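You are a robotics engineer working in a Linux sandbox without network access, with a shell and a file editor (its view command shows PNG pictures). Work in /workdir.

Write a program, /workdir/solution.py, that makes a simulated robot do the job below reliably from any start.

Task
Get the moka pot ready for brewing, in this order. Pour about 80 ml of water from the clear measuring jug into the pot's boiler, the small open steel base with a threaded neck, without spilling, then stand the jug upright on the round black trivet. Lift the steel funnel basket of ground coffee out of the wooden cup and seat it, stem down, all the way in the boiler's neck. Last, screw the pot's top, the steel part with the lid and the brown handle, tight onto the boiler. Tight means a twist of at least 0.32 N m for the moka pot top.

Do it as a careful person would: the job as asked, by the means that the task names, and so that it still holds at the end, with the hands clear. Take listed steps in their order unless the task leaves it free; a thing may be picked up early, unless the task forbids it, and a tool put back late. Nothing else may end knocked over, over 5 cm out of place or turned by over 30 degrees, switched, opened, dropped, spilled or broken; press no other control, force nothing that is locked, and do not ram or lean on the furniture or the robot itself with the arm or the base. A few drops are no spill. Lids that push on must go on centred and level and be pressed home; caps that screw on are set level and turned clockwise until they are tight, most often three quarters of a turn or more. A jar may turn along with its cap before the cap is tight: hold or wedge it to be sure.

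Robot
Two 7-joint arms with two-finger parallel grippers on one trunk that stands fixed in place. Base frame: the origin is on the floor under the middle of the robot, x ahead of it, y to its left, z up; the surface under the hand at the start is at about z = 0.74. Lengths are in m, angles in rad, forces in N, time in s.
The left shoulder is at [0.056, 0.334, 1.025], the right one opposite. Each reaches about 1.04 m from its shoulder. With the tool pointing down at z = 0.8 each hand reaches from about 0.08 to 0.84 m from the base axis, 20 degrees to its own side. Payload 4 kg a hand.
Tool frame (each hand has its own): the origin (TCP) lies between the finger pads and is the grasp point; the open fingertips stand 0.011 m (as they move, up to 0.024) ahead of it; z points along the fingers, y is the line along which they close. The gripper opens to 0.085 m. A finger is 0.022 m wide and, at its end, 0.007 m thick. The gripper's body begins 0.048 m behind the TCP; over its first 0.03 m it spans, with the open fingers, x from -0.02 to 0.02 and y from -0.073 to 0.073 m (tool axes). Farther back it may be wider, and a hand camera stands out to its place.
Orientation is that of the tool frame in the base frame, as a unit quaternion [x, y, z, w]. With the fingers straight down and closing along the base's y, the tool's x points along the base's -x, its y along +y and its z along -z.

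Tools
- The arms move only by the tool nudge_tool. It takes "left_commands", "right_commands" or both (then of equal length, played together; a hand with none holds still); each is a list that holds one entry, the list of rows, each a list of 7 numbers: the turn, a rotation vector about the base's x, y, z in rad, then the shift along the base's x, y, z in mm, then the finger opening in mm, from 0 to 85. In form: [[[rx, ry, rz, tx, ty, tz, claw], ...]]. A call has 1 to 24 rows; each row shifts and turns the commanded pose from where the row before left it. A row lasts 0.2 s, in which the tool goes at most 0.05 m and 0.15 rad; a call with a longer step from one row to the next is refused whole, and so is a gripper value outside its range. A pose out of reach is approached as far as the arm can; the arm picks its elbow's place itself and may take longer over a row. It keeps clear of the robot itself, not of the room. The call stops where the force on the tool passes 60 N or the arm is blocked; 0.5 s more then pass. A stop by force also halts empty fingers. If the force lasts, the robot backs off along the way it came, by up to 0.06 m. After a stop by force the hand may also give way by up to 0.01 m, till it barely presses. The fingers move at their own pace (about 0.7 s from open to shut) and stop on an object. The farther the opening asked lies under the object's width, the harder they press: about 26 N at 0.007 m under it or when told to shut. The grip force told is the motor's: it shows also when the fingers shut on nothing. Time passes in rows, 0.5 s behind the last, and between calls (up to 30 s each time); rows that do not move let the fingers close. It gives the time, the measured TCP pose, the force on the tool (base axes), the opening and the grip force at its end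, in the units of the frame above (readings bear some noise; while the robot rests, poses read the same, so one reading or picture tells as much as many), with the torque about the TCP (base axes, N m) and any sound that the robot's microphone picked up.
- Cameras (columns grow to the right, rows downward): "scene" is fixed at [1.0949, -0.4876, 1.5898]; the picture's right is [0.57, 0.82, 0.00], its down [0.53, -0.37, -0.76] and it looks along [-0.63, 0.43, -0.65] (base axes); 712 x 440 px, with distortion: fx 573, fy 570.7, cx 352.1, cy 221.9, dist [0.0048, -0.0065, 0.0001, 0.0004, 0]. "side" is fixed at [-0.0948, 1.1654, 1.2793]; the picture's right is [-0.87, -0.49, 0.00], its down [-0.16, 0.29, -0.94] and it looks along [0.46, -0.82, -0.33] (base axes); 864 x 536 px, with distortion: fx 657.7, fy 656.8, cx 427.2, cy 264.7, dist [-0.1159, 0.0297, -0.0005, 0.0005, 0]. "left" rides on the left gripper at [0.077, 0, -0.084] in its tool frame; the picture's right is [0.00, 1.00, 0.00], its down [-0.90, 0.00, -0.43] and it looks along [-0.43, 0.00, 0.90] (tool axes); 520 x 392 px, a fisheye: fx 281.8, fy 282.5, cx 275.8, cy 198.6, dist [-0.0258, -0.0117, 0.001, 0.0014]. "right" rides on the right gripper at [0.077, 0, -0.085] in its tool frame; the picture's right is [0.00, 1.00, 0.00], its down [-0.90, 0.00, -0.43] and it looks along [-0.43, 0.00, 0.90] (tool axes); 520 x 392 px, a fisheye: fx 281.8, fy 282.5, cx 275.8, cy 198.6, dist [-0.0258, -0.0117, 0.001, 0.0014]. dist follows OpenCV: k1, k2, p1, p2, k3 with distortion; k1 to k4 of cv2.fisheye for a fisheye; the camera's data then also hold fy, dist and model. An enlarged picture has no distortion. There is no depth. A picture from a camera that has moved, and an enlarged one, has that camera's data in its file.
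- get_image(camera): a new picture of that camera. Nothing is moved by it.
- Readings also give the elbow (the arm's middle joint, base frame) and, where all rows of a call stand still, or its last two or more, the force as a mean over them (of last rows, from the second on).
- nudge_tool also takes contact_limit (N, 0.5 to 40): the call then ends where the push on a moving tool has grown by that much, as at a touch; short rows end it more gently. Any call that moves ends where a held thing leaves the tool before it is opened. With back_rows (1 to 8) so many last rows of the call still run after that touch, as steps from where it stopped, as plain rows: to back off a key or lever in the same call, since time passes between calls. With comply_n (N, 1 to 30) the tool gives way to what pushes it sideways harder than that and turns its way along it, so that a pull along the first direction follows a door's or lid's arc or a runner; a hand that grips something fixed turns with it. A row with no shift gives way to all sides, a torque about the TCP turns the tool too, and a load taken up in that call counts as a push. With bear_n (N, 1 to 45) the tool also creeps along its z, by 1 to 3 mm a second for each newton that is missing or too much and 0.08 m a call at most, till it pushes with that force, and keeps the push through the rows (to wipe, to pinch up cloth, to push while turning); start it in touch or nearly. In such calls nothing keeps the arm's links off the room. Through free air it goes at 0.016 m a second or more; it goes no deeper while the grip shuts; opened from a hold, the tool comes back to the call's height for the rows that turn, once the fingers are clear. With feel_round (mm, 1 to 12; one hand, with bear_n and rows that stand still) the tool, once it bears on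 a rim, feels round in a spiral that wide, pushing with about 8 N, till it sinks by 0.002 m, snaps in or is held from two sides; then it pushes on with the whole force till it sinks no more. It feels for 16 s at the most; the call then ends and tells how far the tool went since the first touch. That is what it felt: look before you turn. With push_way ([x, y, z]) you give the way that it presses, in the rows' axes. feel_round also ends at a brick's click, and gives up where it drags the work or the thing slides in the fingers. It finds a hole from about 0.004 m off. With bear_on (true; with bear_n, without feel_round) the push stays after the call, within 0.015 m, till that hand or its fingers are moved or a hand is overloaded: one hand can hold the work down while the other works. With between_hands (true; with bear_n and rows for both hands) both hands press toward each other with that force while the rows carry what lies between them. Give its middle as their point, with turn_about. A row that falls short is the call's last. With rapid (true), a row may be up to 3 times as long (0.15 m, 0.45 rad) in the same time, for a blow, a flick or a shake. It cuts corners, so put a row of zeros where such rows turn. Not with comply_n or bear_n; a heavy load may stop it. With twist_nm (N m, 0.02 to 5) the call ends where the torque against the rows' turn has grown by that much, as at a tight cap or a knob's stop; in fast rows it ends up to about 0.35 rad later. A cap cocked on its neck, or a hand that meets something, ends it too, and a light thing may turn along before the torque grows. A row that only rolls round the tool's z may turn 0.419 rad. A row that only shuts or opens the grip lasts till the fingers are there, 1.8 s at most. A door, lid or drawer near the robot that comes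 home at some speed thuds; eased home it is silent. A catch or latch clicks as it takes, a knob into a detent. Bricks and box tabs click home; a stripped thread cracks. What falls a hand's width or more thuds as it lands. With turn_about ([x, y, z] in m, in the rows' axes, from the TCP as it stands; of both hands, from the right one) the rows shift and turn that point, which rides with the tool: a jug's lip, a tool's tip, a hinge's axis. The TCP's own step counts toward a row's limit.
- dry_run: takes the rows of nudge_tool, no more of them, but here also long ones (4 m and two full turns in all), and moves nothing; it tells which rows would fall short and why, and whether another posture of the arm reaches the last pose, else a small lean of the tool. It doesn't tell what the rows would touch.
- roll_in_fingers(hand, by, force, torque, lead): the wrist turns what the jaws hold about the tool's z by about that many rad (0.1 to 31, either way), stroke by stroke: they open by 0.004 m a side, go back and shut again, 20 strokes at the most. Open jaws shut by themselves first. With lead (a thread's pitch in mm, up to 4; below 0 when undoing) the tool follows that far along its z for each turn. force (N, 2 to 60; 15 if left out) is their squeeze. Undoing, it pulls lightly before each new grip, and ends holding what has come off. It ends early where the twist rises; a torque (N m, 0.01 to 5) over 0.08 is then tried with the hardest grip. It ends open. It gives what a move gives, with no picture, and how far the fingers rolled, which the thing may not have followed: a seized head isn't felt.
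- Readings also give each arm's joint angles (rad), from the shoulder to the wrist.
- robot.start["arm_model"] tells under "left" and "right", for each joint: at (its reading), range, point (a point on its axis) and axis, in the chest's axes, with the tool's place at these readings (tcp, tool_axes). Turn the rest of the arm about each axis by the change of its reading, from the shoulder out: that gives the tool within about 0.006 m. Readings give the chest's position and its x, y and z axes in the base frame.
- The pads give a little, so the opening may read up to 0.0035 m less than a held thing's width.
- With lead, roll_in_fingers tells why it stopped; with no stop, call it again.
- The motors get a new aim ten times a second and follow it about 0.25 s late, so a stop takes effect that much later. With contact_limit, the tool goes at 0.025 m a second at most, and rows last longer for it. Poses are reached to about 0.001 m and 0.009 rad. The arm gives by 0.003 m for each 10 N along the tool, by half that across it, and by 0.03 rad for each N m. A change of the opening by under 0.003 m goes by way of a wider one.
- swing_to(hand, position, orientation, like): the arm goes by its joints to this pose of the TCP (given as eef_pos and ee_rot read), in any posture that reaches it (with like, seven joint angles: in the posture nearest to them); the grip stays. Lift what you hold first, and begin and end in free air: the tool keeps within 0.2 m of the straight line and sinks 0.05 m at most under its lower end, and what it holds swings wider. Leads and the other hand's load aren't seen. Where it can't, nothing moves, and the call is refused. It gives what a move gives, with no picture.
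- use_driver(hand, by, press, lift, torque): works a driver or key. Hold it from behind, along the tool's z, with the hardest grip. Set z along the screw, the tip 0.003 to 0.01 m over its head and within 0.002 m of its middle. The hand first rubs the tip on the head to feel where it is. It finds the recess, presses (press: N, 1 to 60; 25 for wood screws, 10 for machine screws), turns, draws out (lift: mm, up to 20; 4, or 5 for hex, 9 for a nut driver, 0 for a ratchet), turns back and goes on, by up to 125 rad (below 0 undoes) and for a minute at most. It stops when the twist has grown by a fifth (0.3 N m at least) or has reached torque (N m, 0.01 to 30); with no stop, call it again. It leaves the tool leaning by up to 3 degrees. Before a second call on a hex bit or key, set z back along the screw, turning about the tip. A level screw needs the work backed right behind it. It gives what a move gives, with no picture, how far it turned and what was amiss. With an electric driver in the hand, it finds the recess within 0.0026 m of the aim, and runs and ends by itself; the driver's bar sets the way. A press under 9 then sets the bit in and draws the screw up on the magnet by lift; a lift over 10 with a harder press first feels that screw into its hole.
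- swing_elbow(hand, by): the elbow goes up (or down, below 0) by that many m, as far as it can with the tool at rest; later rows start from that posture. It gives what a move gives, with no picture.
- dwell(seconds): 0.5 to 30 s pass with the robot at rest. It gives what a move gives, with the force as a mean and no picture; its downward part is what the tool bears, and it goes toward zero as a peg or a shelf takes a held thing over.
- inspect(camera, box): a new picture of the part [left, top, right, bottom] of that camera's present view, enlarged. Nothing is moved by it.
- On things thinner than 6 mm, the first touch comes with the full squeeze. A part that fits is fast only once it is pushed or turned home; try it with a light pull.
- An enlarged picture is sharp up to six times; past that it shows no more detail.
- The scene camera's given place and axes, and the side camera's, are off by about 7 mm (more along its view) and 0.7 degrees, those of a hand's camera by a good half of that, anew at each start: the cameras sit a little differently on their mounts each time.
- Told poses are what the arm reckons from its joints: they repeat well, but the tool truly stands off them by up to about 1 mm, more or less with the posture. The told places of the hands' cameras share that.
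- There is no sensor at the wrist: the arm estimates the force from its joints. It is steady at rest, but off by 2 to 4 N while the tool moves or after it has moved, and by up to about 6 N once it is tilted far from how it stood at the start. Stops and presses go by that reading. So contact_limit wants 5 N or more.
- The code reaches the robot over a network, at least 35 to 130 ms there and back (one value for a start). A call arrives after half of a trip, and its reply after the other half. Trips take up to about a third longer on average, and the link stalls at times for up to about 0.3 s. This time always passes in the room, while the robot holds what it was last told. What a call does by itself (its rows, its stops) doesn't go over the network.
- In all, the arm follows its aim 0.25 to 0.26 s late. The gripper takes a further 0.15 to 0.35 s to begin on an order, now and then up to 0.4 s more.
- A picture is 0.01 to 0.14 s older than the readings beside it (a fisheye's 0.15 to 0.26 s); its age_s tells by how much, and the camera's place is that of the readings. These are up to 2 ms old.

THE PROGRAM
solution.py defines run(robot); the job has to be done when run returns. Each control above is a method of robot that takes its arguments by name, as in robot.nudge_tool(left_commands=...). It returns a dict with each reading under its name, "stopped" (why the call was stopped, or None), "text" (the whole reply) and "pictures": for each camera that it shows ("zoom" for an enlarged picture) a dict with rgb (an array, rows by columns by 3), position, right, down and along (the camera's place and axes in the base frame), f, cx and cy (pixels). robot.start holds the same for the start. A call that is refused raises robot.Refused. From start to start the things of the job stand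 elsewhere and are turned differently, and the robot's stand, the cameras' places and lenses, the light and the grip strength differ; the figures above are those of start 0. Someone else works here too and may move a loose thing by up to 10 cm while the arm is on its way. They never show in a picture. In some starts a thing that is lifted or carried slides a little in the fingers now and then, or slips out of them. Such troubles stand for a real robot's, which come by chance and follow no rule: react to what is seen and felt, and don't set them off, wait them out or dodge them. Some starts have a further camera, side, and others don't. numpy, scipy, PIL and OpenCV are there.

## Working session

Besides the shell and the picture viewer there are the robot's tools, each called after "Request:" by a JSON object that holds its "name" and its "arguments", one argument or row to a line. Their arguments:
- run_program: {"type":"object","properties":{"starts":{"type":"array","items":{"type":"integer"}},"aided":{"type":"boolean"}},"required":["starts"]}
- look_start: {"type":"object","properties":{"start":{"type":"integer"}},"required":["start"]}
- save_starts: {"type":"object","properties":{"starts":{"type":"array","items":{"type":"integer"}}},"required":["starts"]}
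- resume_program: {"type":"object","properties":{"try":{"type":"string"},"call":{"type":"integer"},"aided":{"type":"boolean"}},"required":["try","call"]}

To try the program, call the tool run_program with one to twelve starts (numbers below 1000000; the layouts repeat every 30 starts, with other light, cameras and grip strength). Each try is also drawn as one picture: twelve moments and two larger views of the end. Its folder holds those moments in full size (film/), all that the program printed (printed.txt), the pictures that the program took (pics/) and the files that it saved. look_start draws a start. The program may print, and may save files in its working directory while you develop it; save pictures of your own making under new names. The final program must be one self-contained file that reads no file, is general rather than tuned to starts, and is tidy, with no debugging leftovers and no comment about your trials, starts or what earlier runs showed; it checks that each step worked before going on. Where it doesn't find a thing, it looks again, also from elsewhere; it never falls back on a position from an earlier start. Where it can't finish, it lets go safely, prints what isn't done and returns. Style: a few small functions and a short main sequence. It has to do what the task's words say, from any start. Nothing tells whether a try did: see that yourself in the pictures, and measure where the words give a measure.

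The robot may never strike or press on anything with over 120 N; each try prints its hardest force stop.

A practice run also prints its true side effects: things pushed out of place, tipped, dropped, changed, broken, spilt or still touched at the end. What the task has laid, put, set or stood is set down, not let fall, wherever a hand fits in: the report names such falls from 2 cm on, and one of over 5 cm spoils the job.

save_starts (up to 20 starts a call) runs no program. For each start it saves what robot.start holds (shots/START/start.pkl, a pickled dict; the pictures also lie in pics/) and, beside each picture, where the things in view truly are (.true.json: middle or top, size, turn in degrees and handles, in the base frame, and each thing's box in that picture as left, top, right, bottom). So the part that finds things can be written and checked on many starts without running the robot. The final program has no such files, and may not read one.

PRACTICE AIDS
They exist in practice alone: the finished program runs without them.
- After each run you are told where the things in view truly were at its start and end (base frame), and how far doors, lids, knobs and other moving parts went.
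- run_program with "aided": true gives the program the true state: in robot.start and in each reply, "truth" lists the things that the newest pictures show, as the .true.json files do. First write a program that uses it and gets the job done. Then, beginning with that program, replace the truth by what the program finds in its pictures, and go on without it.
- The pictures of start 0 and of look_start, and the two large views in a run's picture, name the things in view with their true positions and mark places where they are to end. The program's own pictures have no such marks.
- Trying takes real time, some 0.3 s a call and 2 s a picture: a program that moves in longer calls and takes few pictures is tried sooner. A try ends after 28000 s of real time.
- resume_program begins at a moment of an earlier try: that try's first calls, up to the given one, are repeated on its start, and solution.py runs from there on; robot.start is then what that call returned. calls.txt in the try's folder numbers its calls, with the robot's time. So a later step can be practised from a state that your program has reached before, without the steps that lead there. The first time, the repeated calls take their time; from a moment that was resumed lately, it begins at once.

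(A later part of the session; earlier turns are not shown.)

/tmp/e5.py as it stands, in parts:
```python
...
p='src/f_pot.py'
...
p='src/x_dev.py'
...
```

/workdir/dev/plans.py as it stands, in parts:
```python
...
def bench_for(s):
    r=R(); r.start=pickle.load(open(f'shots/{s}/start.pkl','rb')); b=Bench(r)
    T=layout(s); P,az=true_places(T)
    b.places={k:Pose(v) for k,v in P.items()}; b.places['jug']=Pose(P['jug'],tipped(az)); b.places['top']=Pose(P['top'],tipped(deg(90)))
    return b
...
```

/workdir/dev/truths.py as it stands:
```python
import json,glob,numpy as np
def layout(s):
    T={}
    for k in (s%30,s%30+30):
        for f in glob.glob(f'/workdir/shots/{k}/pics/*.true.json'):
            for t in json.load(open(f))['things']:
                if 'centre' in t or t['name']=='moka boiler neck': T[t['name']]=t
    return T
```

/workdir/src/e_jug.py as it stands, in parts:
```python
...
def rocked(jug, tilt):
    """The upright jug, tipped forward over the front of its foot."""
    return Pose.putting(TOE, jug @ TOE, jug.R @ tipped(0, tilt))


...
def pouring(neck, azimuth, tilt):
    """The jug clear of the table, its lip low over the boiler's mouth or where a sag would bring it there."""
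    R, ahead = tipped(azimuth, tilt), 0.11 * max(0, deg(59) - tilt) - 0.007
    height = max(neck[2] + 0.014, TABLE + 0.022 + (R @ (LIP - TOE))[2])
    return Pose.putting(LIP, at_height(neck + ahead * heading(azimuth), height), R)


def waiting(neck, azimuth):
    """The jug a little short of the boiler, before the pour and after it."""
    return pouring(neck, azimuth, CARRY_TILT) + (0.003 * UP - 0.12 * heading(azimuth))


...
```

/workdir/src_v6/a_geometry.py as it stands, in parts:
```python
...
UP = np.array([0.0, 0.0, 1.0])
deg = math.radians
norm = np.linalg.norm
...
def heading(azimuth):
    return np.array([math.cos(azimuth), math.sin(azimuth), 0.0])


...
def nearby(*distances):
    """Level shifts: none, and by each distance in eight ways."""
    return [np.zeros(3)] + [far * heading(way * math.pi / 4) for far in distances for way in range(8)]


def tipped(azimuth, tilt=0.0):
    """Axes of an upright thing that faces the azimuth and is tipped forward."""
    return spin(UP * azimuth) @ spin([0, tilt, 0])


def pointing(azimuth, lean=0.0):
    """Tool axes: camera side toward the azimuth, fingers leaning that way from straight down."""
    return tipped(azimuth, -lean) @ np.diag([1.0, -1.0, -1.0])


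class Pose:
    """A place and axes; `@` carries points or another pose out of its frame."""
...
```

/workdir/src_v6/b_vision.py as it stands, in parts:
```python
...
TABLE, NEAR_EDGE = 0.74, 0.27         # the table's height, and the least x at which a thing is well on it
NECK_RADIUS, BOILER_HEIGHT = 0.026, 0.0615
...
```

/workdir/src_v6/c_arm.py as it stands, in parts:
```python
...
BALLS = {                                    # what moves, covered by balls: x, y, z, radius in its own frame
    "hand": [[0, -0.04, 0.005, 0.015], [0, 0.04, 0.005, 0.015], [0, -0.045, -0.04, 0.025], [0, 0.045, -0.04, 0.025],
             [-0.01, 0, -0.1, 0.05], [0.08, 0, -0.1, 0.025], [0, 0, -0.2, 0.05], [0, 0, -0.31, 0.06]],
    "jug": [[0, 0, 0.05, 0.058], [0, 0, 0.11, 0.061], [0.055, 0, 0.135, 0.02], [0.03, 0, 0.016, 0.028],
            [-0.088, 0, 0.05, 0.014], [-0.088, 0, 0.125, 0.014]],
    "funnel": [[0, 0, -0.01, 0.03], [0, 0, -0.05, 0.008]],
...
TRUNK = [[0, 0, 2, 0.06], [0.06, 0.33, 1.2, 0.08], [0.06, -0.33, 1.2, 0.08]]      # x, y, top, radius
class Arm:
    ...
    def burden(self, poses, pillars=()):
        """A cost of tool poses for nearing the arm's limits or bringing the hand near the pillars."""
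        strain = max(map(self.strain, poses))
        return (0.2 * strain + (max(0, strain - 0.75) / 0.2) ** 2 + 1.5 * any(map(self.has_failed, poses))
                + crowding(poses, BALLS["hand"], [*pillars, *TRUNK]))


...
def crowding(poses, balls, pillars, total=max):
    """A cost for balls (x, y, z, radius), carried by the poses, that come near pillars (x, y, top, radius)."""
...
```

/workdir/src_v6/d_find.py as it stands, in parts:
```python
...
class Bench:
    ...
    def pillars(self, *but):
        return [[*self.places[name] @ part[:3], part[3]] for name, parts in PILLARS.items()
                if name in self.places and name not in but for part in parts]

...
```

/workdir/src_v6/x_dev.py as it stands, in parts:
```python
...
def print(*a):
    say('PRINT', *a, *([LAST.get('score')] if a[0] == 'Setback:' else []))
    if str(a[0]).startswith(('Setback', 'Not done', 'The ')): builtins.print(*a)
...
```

```bash
cd /workdir; for s in 324 329 320; do echo == $s; grep -v "\] fly\|] twist\|spent\|confirm . \(boiler\|top\|funnel\|trivet\)\|mount" runs/054_start$s/log.txt | sed -n '/step True/,$p' | awk '/step True/{n++} n>=2 && n<4' | grep -v "ml 0.0" | cut -c1-150 | head -48; done
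```

```text
== 324
[59] ==== step True clock 114.3 wall 156
[61] confirm r jug True [0.82, 0.97, 0.97] err [ 1.2  0.6 -4.9] -20 [ 0.375 -0.209]
[73] confirm r jug True [0.47, 0.6, 0.6] err [-1.2 -0.7  0.2] 118 [ 0.377 -0.206]
[78] jug in hand same 0 [0.68] sag 1.9 [ 1.5 -2.  -1.7] tilt 31.7 true 31 lip err [-2.1 -1.7  0.5] used [-1.1  1.3  3.2]
[78] INJECT boiler0 [-95.   19.7   0. ]
[89]   ! STOPPED right nudge_tool stopped in row 9 (right hand): the held thing left the tool
[89] PRINT Setback: the jug has slipped out of the fingers None
[96] confirm r jug False [-0.0, 0.02, 0.02] err [-145.5  -50.4  -41. ]  [ 0.377 -0.206]
[97] PRINT Setback: lost sight of the jug None
[121] PRINT Setback: could not find the jug None
[143] PRINT Setback: could not find the jug None
[165] PRINT Setback: could not find the jug None
[165] ==== step False clock 358.9 wall 1568
[171] PRINT Not done: pouring the water, standing the jug on the trivet, seating the funnel in the boiler, screwing the top on
== 329
[58] ==== step True clock 120.2 wall 143
[58] INJECT jug [ 45.6 -24.5   0. ]
[60] confirm r jug False [-0.03, 0.01, 0.01] err [ 49.1 -23.7   0.2]  [ 0.469 -0.252]
[62] confirm r jug True [0.57, 0.76, 0.76] err [ 0.1  0.9 -2.8] -158 [ 0.42  -0.228]
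[64] confirm r jug True [0.75, 0.93, 0.93] err [ 0.4  0.  -2.4] -158 [ 0.42  -0.229]
[76] confirm r jug True [0.54, 0.69, 0.69] err [-0.4  0.7 -0.4] 112 [ 0.419 -0.228]
[81] jug in hand same 0 [0.57] sag 2.1 [-1.4  0.3 -0.8] tilt 32.1 true 32 lip err [-0.4  1.2 -0.8] used [-1.3  1.8  5.7]
[86] carry r [0.934 0.   ] [ 0.371 -0.035  0.934] strain 0.64 [ 0.4  0.3  0.   2.1 -0.9  0.7  1.9] [ 0.2  0.3 -0.2  2.1 -0.9  0.7  1.9] t 185.3
[87] jug in hand NEW 0 [0.72] sag 19.5 [-6.1  0.3  0.8] tilt 49.4 true 50 lip err [-1.2  1.4 -0.9] used [-1.2  1.4 -0.9]
[92] jug in hand same 1 [0.73, 0.04] sag 19.4 [-5.   0.8 -0.1] tilt 44.4 true 45 lip err [0.3 1.2 0.7] used [-0.2  1.3 -0.9]
[95] jug in hand same 1 [0.75, 0.1] sag 19.6 [-5.1  1.3  0.2] tilt 48.9 true 49 lip err [ 0.6  0.8 -0.5] used [-0.4  1.1 -1.5]
[98] jug in hand same 1 [0.77, 0.05] sag 19.5 [-6.3  2.2  0.3] tilt 52.0 true 52 lip err [ 1.8  1.1 -2.3] used [-0.1  0.6 -2.5]
[102] jug in hand same 1 [0.77, 0.16] sag 19.6 [-5.8  1.2  0.5] tilt 53.5 true 54 lip err [ 0.9  1.  -0.4] used [ 0.   1.2 -0.6]
[106] jug in hand same 1 [0.79, 0.22] sag 19.4 [-5.   1.5  0.4] tilt 55.0 true 55 lip err [ 0.7  0.3 -1.5] used [-0.4  0.5 -2.8]
[110] jug in hand same 1 [0.8, 0.12] sag 19.6 [-5.5  1.2 -0.1] tilt 56.6 true 57 lip err [ 0.1  1.4 -0.4] used [-0.8  1.2 -1.3]
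[114] jug in hand same 1 [0.8, 0.18] sag 19.5 [-5.1  1.1  0.3] tilt 57.6 true 58 lip err [ 0.1  0.5 -1.1] used [-0.7  0.7 -2.2]
[118] jug in hand same 1 [0.79, 0.25] sag 19.3 [-4.4  1.1 -0.2] tilt 59.3 true 60 lip err [-1.5  0.1  0.3] used [-2.3 -0.2 -2. ]
[122] jug in hand same 1 [0.77, 0.36] sag 19.4 [-4.6  1.   0.4] tilt 60.3 true 60 lip err [ 1.8 -0.8 -1.6] used [ 1.1 -0.5 -3.2]
[126] jug in hand same 1 [0.76, 0.38] sag 19.6 [-4.4  1.2 -0.2] tilt 62.0 true 62 lip err [ 1.8 -0.2 -0.8] used [ 0.9 -0.1 -2.7]
[127]   ml 18.2 0.7 t 203.3
[129]   ml 23.6 0.66 t 205.1
[131]   ml 31.8 0.65 t 206.4
[133]   ml 36.3 0.66 t 207.7
[135]   ml 39.9 0.64 t 209.0
[137]   ml 46.3 0.64 t 210.4
[139]   ml 43.6 0.68 t 211.7
[142] jug in hand same 1 [0.78, 0.45] sag 19.4 [-4.4  1.3  0.2] tilt 63.3 true 64 lip err [-0.5  0.8  0.8] used [-1.5  0.8 -1.2]
[143]   ml 48.1 0.65 t 212.9
[145]   ml 55.4 0.61 t 214.7
[147]   ml 63.6 0.61 t 216.0
[149]   ml 70.8 0.59 t 217.3
[151]   ml 66.3 0.59 t 218.7
[154] jug in hand same 1 [0.75, 0.62] sag 19.5 [-4.6  1.1  0.3] tilt 63.8 true 64 lip err [ 0.8 -0.9 -0.4] used [ 0.1 -0.7 -1.9]
[155]   ml 74.4 0.62 t 219.9
[158]   ml 77.2 0.7 t 225.5
[158] PRINT The boiler holds about 77 ml of water.
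[158] ==== step True clock 225.5 wall 1197
[161] jug in hand same 0 [0.66] sag 20.3 [-6.3  0.6  0.3] tilt 30.6 true 31 lip err [ 0.9  2.1 -0.6] used [0.7 2.6 1.5]
[163] carry r [ 0.939 -0.12 ] [0.518 0.333 0.964] strain 0.52 [ 0.9  0.8  0.   1.4  1.4 -0.3 -1.2] [ 0.7  0.8 -0.3  1.4 -1.8  0.1  2.2] t 237.4
[167] carry r [0.972 0.   ] [0.511 0.479 0.947] strain 0.77 [ 1.1  1.1  0.   0.8  0.1  0.2 -0.1] [ 0.9  1.1 -0.3  0.9 -2.3 -0.2  2.5] t 243.8
[168] jug in hand NEW 0 [0.64] sag 22.7 [-4.3  1.8 -0.7] tilt 29.3 true 30 lip err [1.4 0.3 2.2] used [1.4 0.3 2.2]
[170]   ! STOPPED right nudge_tool stopped in row 10 (right hand): touch
[175] confirm r jug True [0.62, 0.81, 0.81] err [0.6 2.1 0.1] 60 [0.527 0.507]
== 320
[63] ==== step True clock 125.1 wall 159
[65] confirm r jug True [0.72, 0.86, 0.89] err [ 0.9  0.4 -3.2] 171 [ 0.398 -0.275]
[76] confirm r jug True [0.59, 0.73, 0.73] err [ 0.2  0.4 -1.2] 112 [ 0.397 -0.275]
[81] PRINT Setback: the jug has slid far in the fingers [0.29, 0.69, 0.83]
[86] carry r [0.934 0.   ] [ 0.391 -0.261  0.95 ] strain 0.75 [-0.1  0.3  0.   1.9 -0.4  1.2  2.3] [-0.3  0.3 -0.2  1.9 -0.4  1.2  2.3] t 182.5
[88]   ! STOPPED right nudge_tool stopped in row 7 (right hand): touch
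[96] confirm r jug True [0.75, 0.9, 0.9] err [ 1.5 -1.8 -4. ] 111 [ 0.394 -0.267]
[107] confirm r jug True [0.57, 0.73, 0.73] err [-0.   1.1 -1.1] 110 [ 0.393 -0.264]
[112] jug in hand same 0 [0.6] sag 0.1 [-0.5 -1.3 -0.2] tilt 29.9 true 31 lip err [-0.5  1.2  1.4] used [0.8 1.4 1.8]
[117] carry r [0.933 0.   ] [ 0.415 -0.245  0.935] strain 0.74 [-0.2  0.4  0.   2.  -0.7  1.   2.3] [-0.3  0.4 -0.1  2.  -0.7  1.   2.2] t 246.0
[118] jug in hand NEW 0 [0.73] sag 19.0 [-6.2  0.5  0.8] tilt 49.1 true 49 lip err [-1.4  0.8 -3.3] used [-1.4  0.8 -3.3]
[123] jug in hand NEW 1 [0.65, 0.65] sag 22.5 [-8.9  1.3  1.3] tilt 47.5 true 47 lip err [-1.8 -0.4 -1.9] used [-1.8 -0.4 -1.9]
[127] jug in hand same 1 [0.71, 0.67] sag 22.3 [-8.8  0.9  1.5] tilt 48.7 true 49 lip err [ 0.8  0.3 -0.6] used [ 1.2  0.2 -0.9]
[130] jug in hand same 1 [0.72, 0.66] sag 22.5 [-9.   1.   1.3] tilt 51.8 true 52 lip err [ 0.2 -0.3 -0.7] used [ 0.5 -0.4 -0.6]
[134] jug in hand same 1 [0.72, 0.68] sag 22.3 [-9.4  0.7  1.3] tilt 53.4 true 53 lip err [-2.2 -0.  -2.6] used [-1.7 -0.7 -2.6]
[138] jug in hand same 1 [0.71, 0.74] sag 22.3 [-9.6  0.5  1.6] tilt 54.6 true 55 lip err [ 0.2  0.5 -0.4] used [ 1.  -0.2 -0.1]
[142] jug in hand same 1 [0.75, 0.72] sag 22.3 [-9.4  0.8  1.2] tilt 55.8 true 56 lip err [ 0.2  0.1 -0.3] used [ 0.7 -0.8 -0.4]
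[146] jug in hand NEW 1 [0.58, 0.61] sag 23.6 [-16.    1.4   1. ] tilt 58.5 true 58 lip err [-1.1  0.7 -0.9] used [-1.1  0.7 -0.9]
[151] jug in hand same 1 [0.74, 0.74] sag 23.1 [-16.1   0.6   3.4] tilt 58.6 true 59 lip err [ 0.4 -0.4 -0.9] used [ 1.2  0.4 -0.6]
[155] jug in hand same 1 [0.74, 0.71] sag 23.1 [-15.9   0.9   3.1] tilt 59.6 true 60 lip err [-0.3 -0.4  0.1] used [0.2 0.3 0. ]
[159] jug in hand same 1 [0.75, 0.7] sag 23.3 [-16.    0.9   2.9] tilt 61.4 true 61 lip err [-1.2 -0.  -1.5] used [-0.7  0.7 -1.3]
[163] jug in hand same 1 [0.73, 0.73] sag 23.2 [-16.    0.8   3.2] tilt 62.8 true 63 lip err [ 0.7 -0.4 -0.9] used [ 1.3  0.6 -0.7]
[164]   ml 25.4 0.65 t 267.5
[166]   ml 39.9 0.63 t 269.2
[168]   ml 47.2 0.67 t 270.5
[170]   ml 50.8 0.62 t 271.8
[172]   ml 56.3 0.59 t 273.1
[174]   ml 59.9 0.61 t 274.4
[176]   ml 59.9 0.59 t 275.6
[179] jug in hand same 1 [0.7, 0.68] sag 23.6 [-15.6   0.6   0.8] tilt 64.0 true 64 lip err [-0.7  0.5  0.2] used [ 0.   0.3 -0.4]
[180]   ml 63.6 0.59 t 276.9
[182]   ml 67.2 0.61 t 278.5
[184]   ml 69.0 0.61 t 279.8
[187] jug in hand same 1 [0.76, 0.75] sag 23.3 [-16.1   0.9   2.9] tilt 64.1 true 64 lip err [-0.2 -0.7 -1.5] used [ 0.3  0.  -1.2]
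[188]   ml 75.4 0.59 t 281.0
[191]   ml 77.2 0.71 t 286.2
[191] PRINT The boiler holds about 77 ml of water.
[191] ==== step True clock 286.2 wall 1258
[194] jug in hand same 0 [0.68] sag 23.7 [-12.4   0.4  -0.3] tilt 30.1 true 30 lip err [-2.6 -1.8  2.8] used [-1.6  0.8  0.1]
[197] carry r [1.024 0.   ] [0.358 0.249 1.024] strain 0.58 [ 1.   0.4  0.   1.9  1.  -0.4 -0.8] [ 0.7  0.5 -0.3  1.9 -2.4  0.3  2.7] t 299.1
[200] carry r [0.958 0.   ] [0.339 0.418 0.958] strain 0.73 [ 1.2  0.8  0.   1.5  0.1 -0.2 -0.1] [ 1.3  0.8  0.2  1.5 -2.5  0.2  2.4] t 303.2
[201] PRINT Setback: the jug has slid far in the fingers [0.02, 0.54, 0.55]
[206] carry r [0.993 0.   ] [0.407 0.283 0.943] strain 0.56 [ 0.9  0.9  0.   2.   0.3 -1.1 -0.1] [ 1.3  0.9  0.5  2.  -2.8  1.3  2.7] t 310.5
[207]   ! STOPPED right nudge_tool stopped in row 15 (right hand): touch
[208]   ! STOPPED right nudge_tool stopped in row 8 (right hand): touch
[209]   ! STOPPED right nudge_tool stopped in row 8 (right hand): touch
[210] PRINT Setback: the jug does not come to stand [0.54, 0.55, 0.56]
[215] carry r [0.941 0.   ] [0.4   0.264 0.941] strain 0.56 [ 0.9  0.8  0.   2.   0.3 -1.  -0.1] [ 1.3  0.8  0.5  2.1 -2.7  1.2  2.6] t 328.2
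```

```bash
cd /workdir && for s in 32 303 322; do echo == $s; grep -v "\] fly\|spent\|mount" runs/054_start$s/log.txt | awk '/step True/{n++} n>=4' | grep -v "ml 0.0\|STOPPED.*touch$" | awk '/\] twist/{printf "%s:%s%s%s ", $3, $4,$5,$6; t=1; next} {if(t) print ""; t=0; print}' | cut -c1-420 | awk '{ if ($0 ~ /^\[/) print substr($0,1,130); else print}' | head -75; done
```

```text
== 32
[171] ==== step True clock 238.9 wall 1069
[175] confirm r funnel True [0.5, 0.81, 0.87] err [ 0.9  1.6 -0. ] 0 [0.848 0.109]
[177] confirm r jar True [0.92] err [-0.3 -0.9  0. ] 0 [0.831 0.207]
[180] sure funnel 0.84 [-0.7 -1.4  0.3]
[184] funnel in hand 0.77 [-4.7 -0.1 12.4] [ 0.933  0.133 -0.335] tilt 12.7 true 13 err [ 0.1  0.4 -1.2]
[186] carry r [0.91 0.  ] [ 0.534 -0.002  0.885] strain 0.58 [ 0.1  0.9  0.   1.9  1.5 -1.2 -0.3] [-0.2  1.  -0.4  1.9  1.7 -0.9 -
[187] confirm r boiler True [0.49] err [-0.2  0.4  0. ] 0 [0.536 0.125]
[188] funnel in hand 0.81 [-4.4 -0.2 12.4] [ 0.928  0.147 -0.343] tilt 0.9 true 0 err [ 0.2  1.4 -1.4]
[190]   at [ 0.2 -0.  42.6] [ 1. -0.  3.] [-0.28  0.03  0.49] 0.0544
[191] funnel in hand 0.83 [-4.6  0.2 12.8] [ 0.928  0.147 -0.343] tilt 0.3 true 1 err [ 0.4  1.6 -1.2]
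[193]   at [ 0.4  0.4 24.7] [ 1. -2.  2.] [-0.02  0.09  0.43] 0.0544
[194]   at [ 1.   0.5 17.4] [-0. -2.  2.] [-0.07  0.06  0.25] 0.0544
[195] funnel in hand 0.83 [-5.1 -0.2 12.8] [ 0.924  0.141 -0.355] tilt 0.8 true 1 err [-0.2  1.  -1.5]
[196]   at [ 0.9  0.6 13.6] [-0. -3.  7.] [-0.18  0.1   0.4 ] 0.0544
[197] funnel in hand 0.84 [-4.7  0.1 12.3] [ 0.927  0.142 -0.347] tilt 0.4 true 1 err [ 0.   0.8 -1.4]
[197] SINK True aim [ 0.7 -0.7] is [-0.3 -0.3 14.1] tilt [-0.3  0.3]
[201] seated? 0.86 [ 0.9 -0.3 -3.6] 1.8 [0.536, 0.125, 0.775] 0
[201] ==== step True clock 283.8 wall 1201
[206] confirm r top True [0.81, 0.68] err [-0.5  0.7 -0. ] 95 [ 0.63  -0.149]
[209] sure top 0.77 [0.4 0.  0. ]
[213] PRINT Setback: cannot make out the top in the hand [0.26, 0.38]
[218] carry r [0.839 0.   ] [ 0.63  -0.149  0.839] strain 0.54 [ 0.3  0.9  0.   1.2 -0.   1.1  1.3] [ 0.3  0.9  0.   1.2 -0.   1.1
[219]   at [  93.  -273.8   51.1] [-0.  2.  1.] [ 0.   -0.05  0.  ] 0.0792
[229] confirm r top True [0.38, 0.8, 0.67] err [ 0.   0.6 -0. ] 88 [ 0.625 -0.164]
[232] sure top 0.76 [-0.1  0.3  0. ]
[236] top in hand same 0.61 [ -0.5   0.1 -14.7] in-hand tilt 0.1 w 0.0803 true tilt 0 err [-0.   0.7 -0.3]
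[238] carry r [0.838 0.   ] [0.583 0.026 0.838] strain 0.67 [ 0.6  1.   0.   1.  -0.   1.2  0.4] [ 0.7  0.9  0.2  1.  -0.1  1.2  0
[239] confirm r boiler True [0.89] err [-1.  -0.6  2. ] 0 [0.535 0.124]
[240] top in hand same 0.54 [ -0.7  -0.2 -14.3] in-hand tilt 0.6 w 0.0795 true tilt 1 err [-0.2  1.1  1.2]
[242] top in hand NEW 0.55 [ -0.7  -0.2 -13.3] in-hand tilt 2.0 w 0.0795 true tilt 1 err [-0.   0.1 -1.5]
[243]   at [ 0.6  0.8 80.1] [1. 1. 4.] [ 0.01 -0.1   0.13] 0.0795
[246] carry r [0.921 0.25 ] [ 0.535 -0.026  0.841] strain 0.47 [ 0.6  0.8  0.   1.4 -0.   1.   0.4] [ 0.6  0.8  0.1  1.4 -0.1  1. 
[247]   at [  -0.6 -150.4   30.8] [-1. -1. -2.] [ 0.3  -0.11  0.08] 0.0792
[250] PRINT Setback: the top does not go onto the boiler's neck None
[259] confirm r top True [0.74, 0.78] err [-0. -1. -0.] 49 [ 0.526 -0.025]
[262] sure top 0.71 [0.8 0.3 0. ]
[266] top in hand same 0.54 [  0.7   0.4 -13.1] in-hand tilt 1.3 w 0.0803 true tilt 0 err [-1.2 -0.6 -0. ]
[268] carry r [ 0.838 -0.12 ] [0.55  0.015 0.839] strain 0.54 [0.6 0.9 0.  1.2 0.  1.1 0. ] [ 0.6  0.9  0.1  1.2 -0.   1.1  0.1] t
[269] confirm r boiler True [0.87] err [-0.5 -0.3  2. ] 0 [0.535 0.126]
[270] top in hand NEW 0.45 [ -0.2   0.5 -11.6] in-hand tilt 1.8 w 0.0803 true tilt 0 err [-0.8 -1.3 -3.8]
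[272] top in hand NEW 0.48 [  0.7  -0.1 -13.7] in-hand tilt 0.1 w 0.0803 true tilt 2 err [-2.3 -1.6 -1.7]
[273]   at [ 0.1 -0.5 80.9] [-2. -2.  4.] [ 0.19 -0.1   0.14] 0.0803
[276] carry r [0.92 0.25] [ 0.534 -0.075  0.84 ] strain 0.47 [0.5 0.8 0.  1.4 0.  1.  0.2] [ 0.5  0.7  0.1  1.5 -0.   0.9  0.2] t 
[277]   at [  -0.2 -200.6   28.6] [ 1.  0. -2.] [ 0.14  0.25 -0.03] 0.0799
[280] PRINT Setback: the top does not go onto the boiler's neck None
[289] confirm r top True [0.74, 0.65] err [-0.9 -0.4 -0. ] 32 [ 0.532 -0.076]
[294] sure top 0.81 [0.  0.5 0. ]
[298] top in hand same 0.49 [ -0.5   0.4 -15.2] in-hand tilt 1.4 w 0.0803 true tilt 0 err [-1.  -0.3 -0.5]
[300] carry r [0.837 0.   ] [0.583 0.027 0.838] strain 0.81 [ 0.6  1.   0.   1.  -0.   1.2  2.5] [ 0.5  1.  -0.2  1.   0.2  1.2  2
[301] confirm r boiler True [0.83] err [0.5 0.3 2. ] 0 [0.535 0.125]
[302] top in hand same 0.47 [ -1.    0.9 -15. ] in-hand tilt 0.4 w 0.0803 true tilt 0 err [-1.2  0.1  0.4]
[304] top in hand NEW 0.55 [ -0.6   0.8 -14.5] in-hand tilt 0.9 w 0.0803 true tilt 0 err [ 0.2  0.2 -1.7]
[305]   at [ 0.1  0.5 80.2] [-0. -1.  3.] [-0.01  0.2  -0.03] 0.0803
[308] carry r [0.919 0.25 ] [ 0.534 -0.076  0.839] strain 0.85 [ 0.5  0.8  0.   1.4 -0.   1.   2.6] [ 0.4  0.8 -0.2  1.4  0.2  1. 
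[309]   at [  -0.  -200.5   27.2] [ 1.  1. -4.] [-0.03  0.13  0.09] 0.0803
[312] PRINT Setback: the top does not go onto the boiler's neck None
[320] confirm r top True [0.83, 0.42] err [-0.4  0.9 -0. ] 16 [ 0.531 -0.076]
[323] sure top 0.81 [-0.2 -0.2  0. ]
[327] top in hand same 0.48 [ -0.3   0.8 -14.1] in-hand tilt 0.8 w 0.0803 true tilt 0 err [0.  0.3 0.3]
[329] carry r [ 0.839 -0.25 ] [0.551 0.017 0.839] strain 0.71 [ 0.6  0.9  0.   1.1 -0.   1.1  2.2] [ 0.6  0.9 -0.1  1.2  0.1  1.1 
[330] confirm r boiler True [0.83] err [-0.9  0.9  2. ] 0 [0.533 0.124]
[331] top in hand same 0.49 [ -0.7   0.4 -14. ] in-hand tilt 0.7 w 0.0803 true tilt 0 err [ 0.3  0.9 -0.1]
[333] top in hand same 0.5 [ -0.2   0.6 -14.3] in-hand tilt 1.4 w 0.0803 true tilt 0 err [-0.2  0.8  0. ]
[334]   at [ 0.3 -0.6 82.2] [-1. -1.  7.] [-0.04  0.33  0.09] 0.0803
[337] carry r [0.919 0.25 ] [ 0.532 -0.076  0.839] strain 0.74 [ 0.5  0.8  0.   1.4 -0.   1.   2.3] [ 0.4  0.8 -0.1  1.5  0.1  0.9
[338]   at [  -0.9 -200.5   28.7] [ 1. -0. -1.] [ 0.04  0.29 -0.02] 0.0803
[341] PRINT Setback: the top does not go onto the boiler's neck None
[350] confirm r top True [0.84, 0.83] err [-0.8  0.4 -0. ] -26 [ 0.53  -0.076]
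[353] sure top 0.81 [0.3 0.4 0. ]
[357] top in hand same 0.51 [ -2.    1.  -14.2] in-hand tilt 1.0 w 0.0803 true tilt 0 err [-0.5  0.3 -0.3]
[359] carry r [ 0.839 -0.25 ] [0.549 0.015 0.839] strain 0.7 [ 0.6  0.9  0.   1.2 -0.   1.1  2.1] [ 0.6  0.9  0.   1.2 -0.   1.1  
[360] confirm r boiler True [0.82] err [-1.2  1.3  2. ] 0 [0.531 0.125]
[361] top in hand same 0.48 [ -1.6   1.6 -15.7] in-hand tilt 0.8 w 0.0803 true tilt 1 err [-1.8  1.  -1. ]
[363] top in hand NEW 0.49 [ -1.1   1.  -15.3] in-hand tilt 2.1 w 0.0803 true tilt 0 err [0.6 0.6 0.3]
[364]   at [ 1.9 -0.3 92.7] [-1. -1. -1.] [ 0.19 -0.03 -0.09] 0.0803
== 303
[164] ==== step True clock 231.0 wall 1075
[164] INJECT funnel [-44.8 -33.4   0. ]
[168] confirm r funnel False [0.1, 0.1, 0.09] err [-45.5 -38.   -0. ]  [0.702 0.119]
[170] confirm r funnel True [0.42, 0.78, 0.83] err [0.9 1.5 0. ] 0 [0.748 0.158]
[174] confirm r funnel True [0.54, 0.78, 0.83] err [1.2 0.3 0. ] 0 [0.748 0.157]
[176] confirm r jar True [0.89] err [-1.2 -3.8  0. ] 0 [0.73  0.254]
[180] sure funnel 0.74 [-0.7  0.6  0. ]
[184] funnel in hand 0.78 [-3.1 -0.  12.5] [ 0.914  0.149 -0.376] tilt 11.2 true 12 err [ 0.2  1.4 -0.8]
[184] INJECT boiler1 [ 73.1 -65.2   0. ]
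[187] carry r [ 0.909 -0.12 ] [ 0.446 -0.038  0.884] strain 0.8 [ 0.1  0.8  0.   2.3  1.2 -1.2  0.2] [ 0.7  1.   0.9  2.4 -2.   1.
[188] confirm r boiler False [0.18] err [ 73.8 -66.6   0. ]  [0.47  0.085]
[190] confirm r boiler True [0.59] err [0.2 0.8 0. ] 0 [0.396 0.153]
[193] carry r [0.909 0.   ] [0.416 0.029 0.884] strain 0.57 [ 0.2  0.8  0.   2.1  1.5 -1.2 -0.1] [ 0.4  0.9  0.3  2.1 -1.7  1.4  3
[194] confirm r boiler True [0.54] err [0.2 1.2 0. ] 0 [0.396 0.153]
[195] funnel in hand 0.82 [-7.3 -0.4 12.9] [ 0.88   0.221 -0.421] tilt 5.0 true 5 err [-0.4  2.  -0.9]
[196]   ! STOPPED right nudge_tool stopped in row 6 (right hand): the held thing left the tool
[196]   at [  4.8 -39.6  74.1] [-2.  3.  3.] [-0.48 -0.33 -0.1 ] 0.0
[196] PRINT Setback: the funnel has slipped out of the fingers None
[204] confirm r funnel False [0.01, 0.01, 0.09] err [344.2  82.3  41. ]  [0.748 0.157]
[206] PRINT Setback: lost sight of the funnel [0.22]
[220] confirm r funnel False [0.09, 0.1, 0.13] err [ 154. -115.   41.]  [ 0.558 -0.04 ]
[230] PRINT Setback: could not find the funnel None
[252] PRINT Setback: could not find the funnel None
[265] confirm r funnel False [0.11, 0.09, 0.13] err [ 158. -119.   41.]  [ 0.562 -0.044]
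[275] PRINT Setback: could not find the funnel None
[275] ==== step False clock 481.8 wall 1585
[281] PRINT Not done: seating the funnel in the boiler, screwing the top on
== 322
[163] ==== step True clock 246.0 wall 1102
[167] confirm r funnel True [0.53, 0.82, 0.88] err [-0.4  2.6 -0. ] 0 [0.797 0.16 ]
[169] confirm r jar True [0.86] err [-0.9  2.4  0. ] 0 [0.78 0.26]
[172] sure funnel 0.87 [ 0.3 -0.6  0. ]
[176] funnel in hand 0.77 [-4.   0.1 12.5] [ 0.932  0.099 -0.348] tilt 11.1 true 12 err [-0.   2.2 -0.6]
[178] carry r [0.885 0.   ] [0.369 0.074 0.885] strain 0.58 [ 0.3  0.8  0.   2.2  1.4 -1.2 -0. ] [ 0.   0.9 -0.4  2.2  1.4 -0.9  0
[179] confirm r boiler True [0.5] err [-0.7  2.   0. ] 0 [0.347 0.198]
[180] funnel in hand 0.83 [-5.3  0.4 12.8] [ 0.912  0.173 -0.371] tilt 4.6 true 3 err [-0.7  1.2 -0.3]
[182]   at [-0.3  0.9 41.7] [-1. -2. -1.] [-0.07  0.05 -0.05] 0.0543
[183] funnel in hand 0.83 [-5.1  0.3 12.6] [ 0.917  0.161 -0.365] tilt 0.8 true 1 err [-0.8  1.5 -0.6]
[185]   at [ 0.5 -1.  24.7] [-2. -2. -1.] [-0.05  0.15 -0.16] 0.0543
[186]   at [ 0.4  0.4 21.9] [-2. -4.  7.] [-0.12 -0.09  0.01] 0.0543
[187] funnel in hand 0.83 [-5.6  0.3 12.5] [ 0.913  0.146 -0.381] tilt 2.1 true 2 err [-0.4  1.8 -0.9]
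[187] SINK False aim [-0.1 -0.1] is [ 0.2 -0.4 21.5] tilt [-1.2  1.7]
[189]   at [-0.7 -0.5 25.4] [-1. -2.  1.] [-0.19  0.05 -0.09] 0.0543
[190]   at [ 0.4  0.3 20.7] [ 2. -3.  7.] [-0.1   0.27  0.04] 0.0541
[191] funnel in hand 0.82 [-4.5  0.1 12.4] [ 0.92   0.191 -0.343] tilt 3.3 true 4 err [-1.   1.4 -0.7]
[191] SINK False aim [-0.2  0.6] is [ 0.7 -0.6 21.8] tilt [ 2.  -2.6]
[193]   at [-0.   0.1 25.4] [-0. -3.  0.] [ 0.03  0.16 -0.04] 0.0541
[194]   at [-0.8  1.  22.6] [-2. -4.  9.] [-0.12  0.01  0.06] 0.0541
[195] funnel in hand 0.82 [-2.9  0.2 11.4] [ 0.917  0.141 -0.374] tilt 4.1 true 4 err [-0.   1.9 -1.1]
[195] SINK False aim [0.2 0. ] is [ 0.4  0.9 24.4] tilt [-2.5  3.3]
[197]   at [-0.3 -0.1 25. ] [-0. -2.  0.] [-0.06  0.12  0.07] 0.0541
[198]   at [-0.7  0.7 21.9] [-1. -1.  8.] [-0.05 -0.12  0.11] 0.0541
[199] funnel in hand 0.82 [-3.3  0.2 10.8] [ 0.926  0.135 -0.354] tilt 1.0 true 2 err [-1.   1.7 -0.8]
[199] SINK False aim [-0.   0.4] is [ 0.1  0.2 21.7] tilt [0.6 0.7]
[201]   at [ 1.4  0.6 24.9] [-2. -2. -0.] [ 0.19  0.11 -0.04] 0.0541
[202]   at [ 3.2  0.5 17.6] [-1. -1. -0.] [-0.09  0.13 -0.02] 0.0541
[203] funnel in hand 0.83 [-2.   0.2 10. ] [ 0.933  0.075 -0.352] tilt 3.4 true 4 err [ 0.   2.3 -1.3]
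[203] SINK False aim [ 0.3 -2.4] is [-0.3 -0.7 19.1] tilt [0.  3.4]
[205]   at [ 2.1  0.6 24.5] [-1. -3. -2.] [ 0.21  0.16 -0.13] 0.0541
[206]   at [ 3.3  0.6 20.6] [ 0. -4.  4.] [ 0.08  0.23 -0.03] 0.0536
[207] funnel in hand 0.82 [-1.4  0.4  9.4] [ 0.918  0.117 -0.378] tilt 2.9 true 2 err [-0.5  2.1 -1. ]
[207] SINK False aim [ 0.2 -2.1] is [-0.3 -1.3 21.5] tilt [-1.9 -2.2]
[208] PRINT Setback: the funnel does not go into the boiler's neck None
[212] funnel in hand 0.82 [-0.9  0.3  9.1] [ 0.917  0.126 -0.379] tilt 3.3 true 2 err [-0.5  2.1 -0.9]
[215] carry r [0.906 0.   ] [0.367 0.077 0.881] strain 0.59 [ 0.4  0.8  0.   2.2  1.3 -1.1 -0. ] [ 0.2  0.8 -0.2  2.2  1.4 -1.   0
[216] confirm r boiler True [0.51] err [-0.5  1.8  0. ] 0 [0.35  0.198]
[217] funnel in hand 0.83 [-1.2  0.4  9.6] [ 0.916  0.121 -0.382] tilt 0.3 true 1 err [-0.2  2.1 -1.5]
[219]   at [ 0.8  0.5 42.6] [-1. -1.  0.] [-0.05  0.15 -0.1 ] 0.0536
[220] funnel in hand 0.82 [-1.   0.3  9.2] [ 0.919  0.123 -0.374] tilt 0.6 true 1 err [-1.   1.7 -1.5]
[222]   at [-0.1 -0.6 24.9] [ 1. -2. -0.] [0.02 0.31 0.14] 0.0536
[223]   at [ 0.1  0.  18.2] [ 1. -3.  1.] [0.24 0.25 0.23] 0.0536
[224] funnel in hand 0.83 [-0.8  0.1  9.3] [ 0.917  0.126 -0.379] tilt 0.4 true 1 err [-0.7  2.  -1.2]
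[225]   at [ 0.  0. 18.] [-0. -4.  6.] [0.19 0.41 0.24] 0.0536
[226] funnel in hand 0.82 [-1.   0.2  9.5] [ 0.914  0.124 -0.387] tilt 1.1 true 1 err [-0.6  2.5 -1.7]
[226] SINK True aim [-0.1 -0.1] is [ 0.4  0.  17.8] tilt [-1.  -0.3]
[230] seated? 0.84 [ 0.4 -0.8 -2.8] 1.1 [0.35, 0.196, 0.775] 0
[230] ==== step True clock 330.7 wall 1404
[231] INJECT top [34.3 42.4  0. ]
[235] confirm r top False [0.3, 0.82] err [32.3 38.6 -0. ]  [ 0.612 -0.061]
[237] confirm r top True [0.8, 0.69] err [-0.3  2.6 -0. ] -144 [ 0.58  -0.097]
[241] confirm r top True [0.71, 0.72] err [-0.   1.9 -0. ] 92 [ 0.58  -0.098]
[244] sure top 0.83 [-0.1 -0.1  0. ]
[248] top in hand same 0.67 [  0.4   0.4 -14.6] in-hand tilt 0.2 w 0.0803 true tilt 0 err [-0.2  2.  -0. ]
[248] INJECT boiler2 [-64.5  65.5   0. ]
[250] MOVED moka boiler [0.348, 0.198, 0.771] 142.0 [0.314, 0.234, 0.771] 151.0 0
[250] MOVED coffee funnel basket [0.35, 0.196, 0.775] -3.0 [0.317, 0.233, 0.775] 6.0 0
[250] carry r [0.839 0.   ] [0.37  0.192 0.839] strain 0.63 [ 1.   0.9  0.   1.1 -0.   1.1  0.4] [ 1.   0.9 -0.2  1.1  0.1  1.1  0
[251] confirm r boiler True [0.82] err [0.  0.4 2. ] 0 [0.316 0.233]
[253] carry r [0.919 0.   ] [0.396 0.157 0.839] strain 0.59 [ 1.   0.9  0.   1.2 -0.   1.1  0.4] [ 0.9  0.9 -0.2  1.2  0.1  1.1  0
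[254] confirm r boiler True [0.76] err [-0.2  1.   2. ] 0 [0.316 0.234]
[255] top in hand same 0.65 [  0.4   0.3 -14.5] in-hand tilt 0.9 w 0.0803 true tilt 0 err [-0.1  1.5 -0.4]
[257] top in hand same 0.62 [  0.4   0.3 -15. ] in-hand tilt 0.8 w 0.0803 true tilt 1 err [-0.9  1.7 -0.2]
[258]   at [ 0.1  0.9 82.5] [ 0. -2.  0.] [ 0.29 -0.09 -0.09] 0.0803
[259]   at [ 0.3  1.  82.5] [-0. -4.  7.] [ 0.21  0.   -0.1 ] 0.0803
[260] top in hand same 0.65 [  0.2   0.1 -14.3] in-hand tilt 1.5 w 0.0803 true tilt 1 err [-1.1  1.4  0. ]
0.0:[-0.13.765.7] 0.4:[-0.23.663. 0.8:[0.3.5 1.2:[0.33.3 1.6:[0.93.5 2.0:[0.64.2 2.4:[0.65.2 2.8:[1.15.7 
[274] confirm r top True [0.83, 0.84] err [-0.9  1.7 -1. ] -109 [0.317 0.24 ]
[278] sure top 0.91 [-0.4 -0.4  0. ]
3.2:[0.68.3 3.6:[1.10.1 4.0:[0.99.2 4.4:[0.9.3 4.8:[-0.710.255.9] 5.2:[-0.711.756. 5.6:[-0.612.956. 6.0:[-1.15.855.6] 
[289] MOVED moka boiler [0.313, 0.251, 0.771] 124.0 [0.32, 0.256, 0.772] 108.0 1
[289] MOVED coffee funnel basket [0.315, 0.248, 0.775] -22.0 [0.322, 0.252, 0.775] -37.0 1
6.4:[4.618. 
[290] MOVED moka boiler [0.32, 0.256, 0.772] 108.0 [0.328, 0.251, 0.771] 91.0 0
```

```bash
cd /workdir && sed -n '/^\[240\]/,/^\[246\]/p' runs/054_start32/log.txt | cut -c1-150; grep -h MOVED runs/0[3-5]*/log.txt | grep -v "boiler\|funnel" | cut -c1-130 | head -20; cat > dev/k1.py <<'EOF'
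from plans import *
import itertools
def clutter(s):
    T=layout(s); return [[*t['centre'][:2],t['foot_top_z'][1],max(t['size'][:2])/2] for n,t in T.items() if 'centre' in t and n in ('tall tumbler','steel milk jug','espresso cup')]
for s in range(30):
    b=bench_for(s); b.places['boiler'].p[2]=TABLE+BOILER_HEIGHT; neck=b.places['boiler'].p; line=f'{s:2d}'
    if 'trivet' not in b.places: b.places['trivet']=Pose([0.4,0.45,0.754])
    for arm,side in ((b.right,1),(b.right,-1),(b.left,1),(b.left,-1)):
        arm.wrist_flipped=True
        H=Pose([-0.096,-0.004*side,0.108],pointing(side*math.pi/2,deg(90)))
        def best(f,items): 
            c=[f(*i) for i in items]; k=int(np.argmin(c)); return c[k],items[k]
        A=np.radians(np.arange(-180,180,10)); jug=b.places['jug']; P=b.pillars('jug','trivet')+clutter(s)
        def pick(a,sh,p=jug.p,P=P):
            j=Pose(p+sh,tipped(a)); hv=rocked(j,deg(30))+0.025*UP
            return arm.burden([j@H@Pose([0,0,-0.05]),j@H,hv@H],P)+crowding([j,hv],BALLS['jug'],P)+6*norm(sh)
        c1,(a1,sh)=best(pick,[(a,sh) for a in A for sh in nearby(0.05)])
        P2=b.pillars('jug','boiler')+clutter(s)
        def pour(a):
            js=[waiting(neck,a)+0.04*heading(a),*(pouring(neck,a,deg(t)) for t in (44,66))]
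            return arm.burden([j@H for j in js],P2)+crowding(js,BALLS['jug'],P2+TRUNK)
        c2,(a2,)=best(pour,[(a,) for a in A])
        c3,(a3,)=best(lambda a:pick(a,np.zeros(3),b.places['trivet'].p,P),[(a,) for a in A])
        line+=f' | {arm.side[0]}{side:+d} {c1:4.1f}@{math.degrees(a1):4.0f} {c2:4.1f}@{math.degrees(a2):4.0f} {c3:4.1f}@{math.degrees(a3):4.0f}'
    print(line)
EOF
python dev/k1.py
```

```text
[240] top in hand same 0.54 [ -0.7  -0.2 -14.3] in-hand tilt 0.6 w 0.0795 true tilt 1 err [-0.2  1.1  1.2]
[242] top in hand NEW 0.55 [ -0.7  -0.2 -13.3] in-hand tilt 2.0 w 0.0795 true tilt 1 err [-0.   0.1 -1.5]
[243]   at [ 0.6  0.8 80.1] [1. 1. 4.] [ 0.01 -0.1   0.13] 0.0795
[246] carry r [0.921 0.25 ] [ 0.535 -0.026  0.841] strain 0.47 [ 0.6  0.8  0.   1.4 -0.   1.   0.4] [ 0.6  0.8  0.1  1.4 -0.1  1.   0.5] t 348.7
[98] MOVED moka pot top [0.58, -0.122, 0.789] -90.0 [0.579, -0.132, 0.787] -90.0 0
[163] MOVED moka pot top [0.58, -0.131, 0.787] -90.0 [0.591, -0.157, 0.787] -108.0 0
[52] MOVED measuring jug [0.366, -0.209, 0.812] 141.0 [0.351, -0.209, 0.812] 155.0 0
[8] MOVED wooden grounds cup [0.737, 0.101, 0.778] -70.0 [0.745, 0.106, 0.778] -58.0 0
[9] MOVED wooden grounds cup [0.745, 0.106, 0.778] -58.0 [0.755, 0.125, 0.778] -41.0 1
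[39] MOVED wooden grounds cup [0.754, 0.124, 0.779] -42.0 [0.748, 0.132, 0.778] -71.0 0
[39] MOVED jar lid [0.73, 0.212, 0.863] 9.0 [0.729, 0.221, 0.863] 13.0 0
[39] MOVED coffee bean jar [0.729, 0.212, 0.805] 9.0 [0.729, 0.221, 0.805] 13.0 0
[7] MOVED wooden grounds cup [0.787, 0.101, 0.778] -70.0 [0.792, 0.097, 0.778] -72.0 1
[126] MOVED wooden grounds cup [0.779, 0.1, 0.778] -70.0 [0.77, 0.113, 0.778] -77.0 0
[107] MOVED measuring jug [0.214, -0.151, 0.775] -162.0 [0.203, -0.163, 0.759] -177.0 86
[277] MOVED moka pot top [0.444, 0.073, 0.789] -118.0 [0.438, 0.072, 0.787] -117.0 0
 0 | r+1  0.2@ -30  0.2@  20  0.1@ -20 | r-1  0.2@  30  0.1@ 160  0.3@ 170 | l+1  0.1@-130  0.2@-140  0.2@-120 | l-1  0.1@ -10  0.2@ 110  0.2@  50
 1 | r+1  0.2@ -30  0.4@-130  0.1@  10 | r-1  0.2@ 140  0.2@ 150  0.1@ 170 | l+1  0.5@-180  0.6@-140  0.2@-120 | l-1  0.4@  30  0.2@ -30  0.2@ 160
 2 | r+1  0.2@-120  0.2@ -50  0.2@  20 | r-1  0.3@  40  0.2@  80  0.9@ 160 | l+1  0.5@-100  0.1@-150  0.9@ -30 | l-1  0.5@ -20  0.2@  90  0.2@ -10
 3 | r+1  0.2@-140  0.2@  30  0.4@  30 | r-1  0.2@ 160  0.4@-160  0.3@ 150 | l+1  0.5@-160  0.2@-150  0.2@-150 | l-1  0.5@ -10  0.3@ -20  0.7@ 150
 4 | r+1  0.6@  20  0.2@  40  0.2@  40 | r-1  0.5@ 160  0.6@-140  0.1@-170 | l+1  2.4@-120  0.2@-170  0.2@-140 | l-1  0.8@ -40  0.6@ -50  0.6@-170
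 5 | r+1  0.2@ -60  0.2@  20  0.1@  10 | r-1  0.2@ -10  0.2@-180  0.1@-180 | l+1  0.1@-170  0.1@-170  0.2@-120 | l-1  0.1@ -10  0.2@ -20  0.2@  50
 6 | r+1  0.2@ -40  0.3@  30  1.1@ -10 | r-1  0.2@  10  1.6@-140  0.9@ 170 | l+1  0.2@-140  0.6@-150  0.2@-160 | l-1  0.1@  10  0.2@ -30  0.2@   0
 7 | r+1  0.2@ -20  0.2@  40  0.1@  10 | r-1  0.2@ 150  0.2@ 170  0.1@ 170 | l+1  0.4@ 170  0.2@-180  0.2@-120 | l-1  0.2@ -40  0.2@ -40  0.2@ 160
 8 | r+1  0.2@   0  0.3@  40  0.7@ -10 | r-1  0.2@ 160  1.0@-140  0.4@-150 | l+1  2.3@-170  1.8@-160  0.2@-160 | l-1  0.9@  30  0.2@ -40  0.3@  10
 9 | r+1  0.2@   0  0.2@  30  1.0@ -10 | r-1  0.5@ 160  0.7@-180  0.2@ 170 | l+1  0.4@ 170  0.2@-180  0.2@-160 | l-1  0.8@ -10  0.3@ -30  0.2@  10
10 | r+1  0.3@-170  1.1@  70  0.1@  10 | r-1  0.2@ 130  0.9@-160  0.1@ 170 | l+1  0.2@-170  0.2@ 170  0.2@-120 | l-1  0.4@ -30  0.3@ -50  0.2@ 160
11 | r+1  0.3@  20  0.2@  40  0.2@ -20 | r-1  0.5@ 170  0.2@ 170  0.1@ 170 | l+1  0.5@ 170  0.2@-170  0.2@-120 | l-1  0.4@ -40  0.9@ -50  0.2@  50
12 | r+1  0.2@ -40  0.2@  30  0.1@ -20 | r-1  0.2@  30  0.1@ 170  0.1@ 170 | l+1  0.1@-140  0.2@-160  0.2@-130 | l-1  0.1@ -10  0.3@ -30  0.2@  30
13 | r+1  0.2@ -50  0.2@  30  0.4@ -40 | r-1  0.2@  20  0.7@-170  0.2@ 160 | l+1  0.1@-160  0.2@-170  0.2@-150 | l-1  0.1@   0  0.3@ -30  0.2@  10
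14 | r+1  0.2@-130  0.2@  30  0.1@ -10 | r-1  0.2@ 160  0.6@-170  0.2@-180 | l+1  0.6@-120  0.2@-160  0.2@-120 | l-1  0.5@   0  0.2@ -20  0.2@  40
15 | r+1  0.2@ -50  0.3@  30  0.8@ -10 | r-1  0.2@ 120  1.5@-150  0.5@ 120 | l+1  0.2@-130  0.1@-170  0.2@-160 | l-1  0.2@  20  0.2@ -30  0.2@  10
16 | r+1  0.2@ -30  0.2@  10  0.1@ -20 | r-1  0.2@  30  0.2@  70  0.1@ 140 | l+1  0.2@-130  0.1@-150  0.2@-120 | l-1  0.1@   0  0.2@  80  0.2@ 140
17 | r+1  0.2@ -10  0.2@-110  0.1@  10 | r-1  0.2@ 160  1.2@  20  0.1@ 170 | l+1  1.4@-130  0.4@-150  0.2@-120 | l-1  0.2@ -10  0.2@ -20  0.2@ 160
18 | r+1  0.4@-180  0.6@-130  0.2@  30 | r-1  0.2@ 140  0.8@-180  0.2@-180 | l+1  0.1@ 170  0.2@-170  0.2@-170 | l-1  0.5@  20  0.2@ -40  0.2@   0
19 | r+1  0.2@ -50  0.2@  20  0.5@   0 | r-1  0.2@   0  0.6@-160  0.1@-160 | l+1  0.1@-150  0.1@-170  0.2@-160 | l-1  0.1@   0  0.3@ -30  0.2@ 140
20 | r+1  0.2@-130  0.3@  30  0.1@  10 | r-1  0.2@ 150  0.4@-160  0.1@ 160 | l+1  0.5@-130  0.2@-160  0.2@-130 | l-1  0.3@   0  0.3@ -30  0.3@  40
21 | r+1  0.4@ -10  0.2@  30  0.2@  30 | r-1  0.2@ 150  0.8@-150  0.1@-180 | l+1  0.4@ 160  0.2@-170  0.2@-140 | l-1  0.4@   0  0.2@ -30  0.2@ 140
22 | r+1  0.2@-160  0.2@  30  0.2@ -20 | r-1  0.2@ 130  0.1@ 170  0.1@ 170 | l+1  0.1@-170  0.2@-160  0.2@-120 | l-1  0.1@ -20  0.4@ 130  0.2@  50
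23 | r+1  0.2@ -40  0.2@  30  0.1@ -30 | r-1  0.2@  20  0.5@ 160  0.1@ 170 | l+1  0.1@-140  0.2@-170  0.2@ -30 | l-1  0.1@  10  0.3@ -30  0.2@  30
24 | r+1  0.2@   0  0.2@  20  0.2@   0 | r-1  0.2@ 170  0.2@ 150  1.1@-160 | l+1  0.6@ 160  0.2@-150  0.2@-140 | l-1  0.6@ -40  0.2@ 110  0.2@  20
25 | r+1  0.2@ -40  0.2@-110  0.3@   0 | r-1  0.2@ 120  1.2@  20  0.7@ 110 | l+1  0.1@-150  0.4@-140  0.2@-160 | l-1  0.1@   0  0.2@ -20  0.2@   0
26 | r+1  0.2@ -30  0.2@  40  0.2@  20 | r-1  0.2@  20  0.5@-140  0.1@ 170 | l+1  0.2@-140  0.2@-170  0.2@-120 | l-1  0.1@ -10  1.0@ -60  0.2@  50
27 | r+1  0.2@ -30  0.3@  30  0.8@ -10 | r-1  0.2@  20  1.7@  20  0.8@ 120 | l+1  0.4@-120  3.1@-140  0.2@-160 | l-1  0.1@  20  0.2@ -30  0.2@  10
28 | r+1  0.2@ -40  0.2@  20  0.1@   0 | r-1  0.2@  10  0.2@ 150  0.3@-180 | l+1  0.1@-160  0.2@-150  0.2@ -10 | l-1  0.1@ -10  0.2@ 110  0.2@  40
29 | r+1  0.2@ -10  0.2@  30  0.1@ -10 | r-1  0.2@ 160  0.1@ 170  0.1@-180 | l+1  0.4@-170  0.2@-150  0.2@-120 | l-1  0.2@ -30  0.3@ 120  0.2@  40
```

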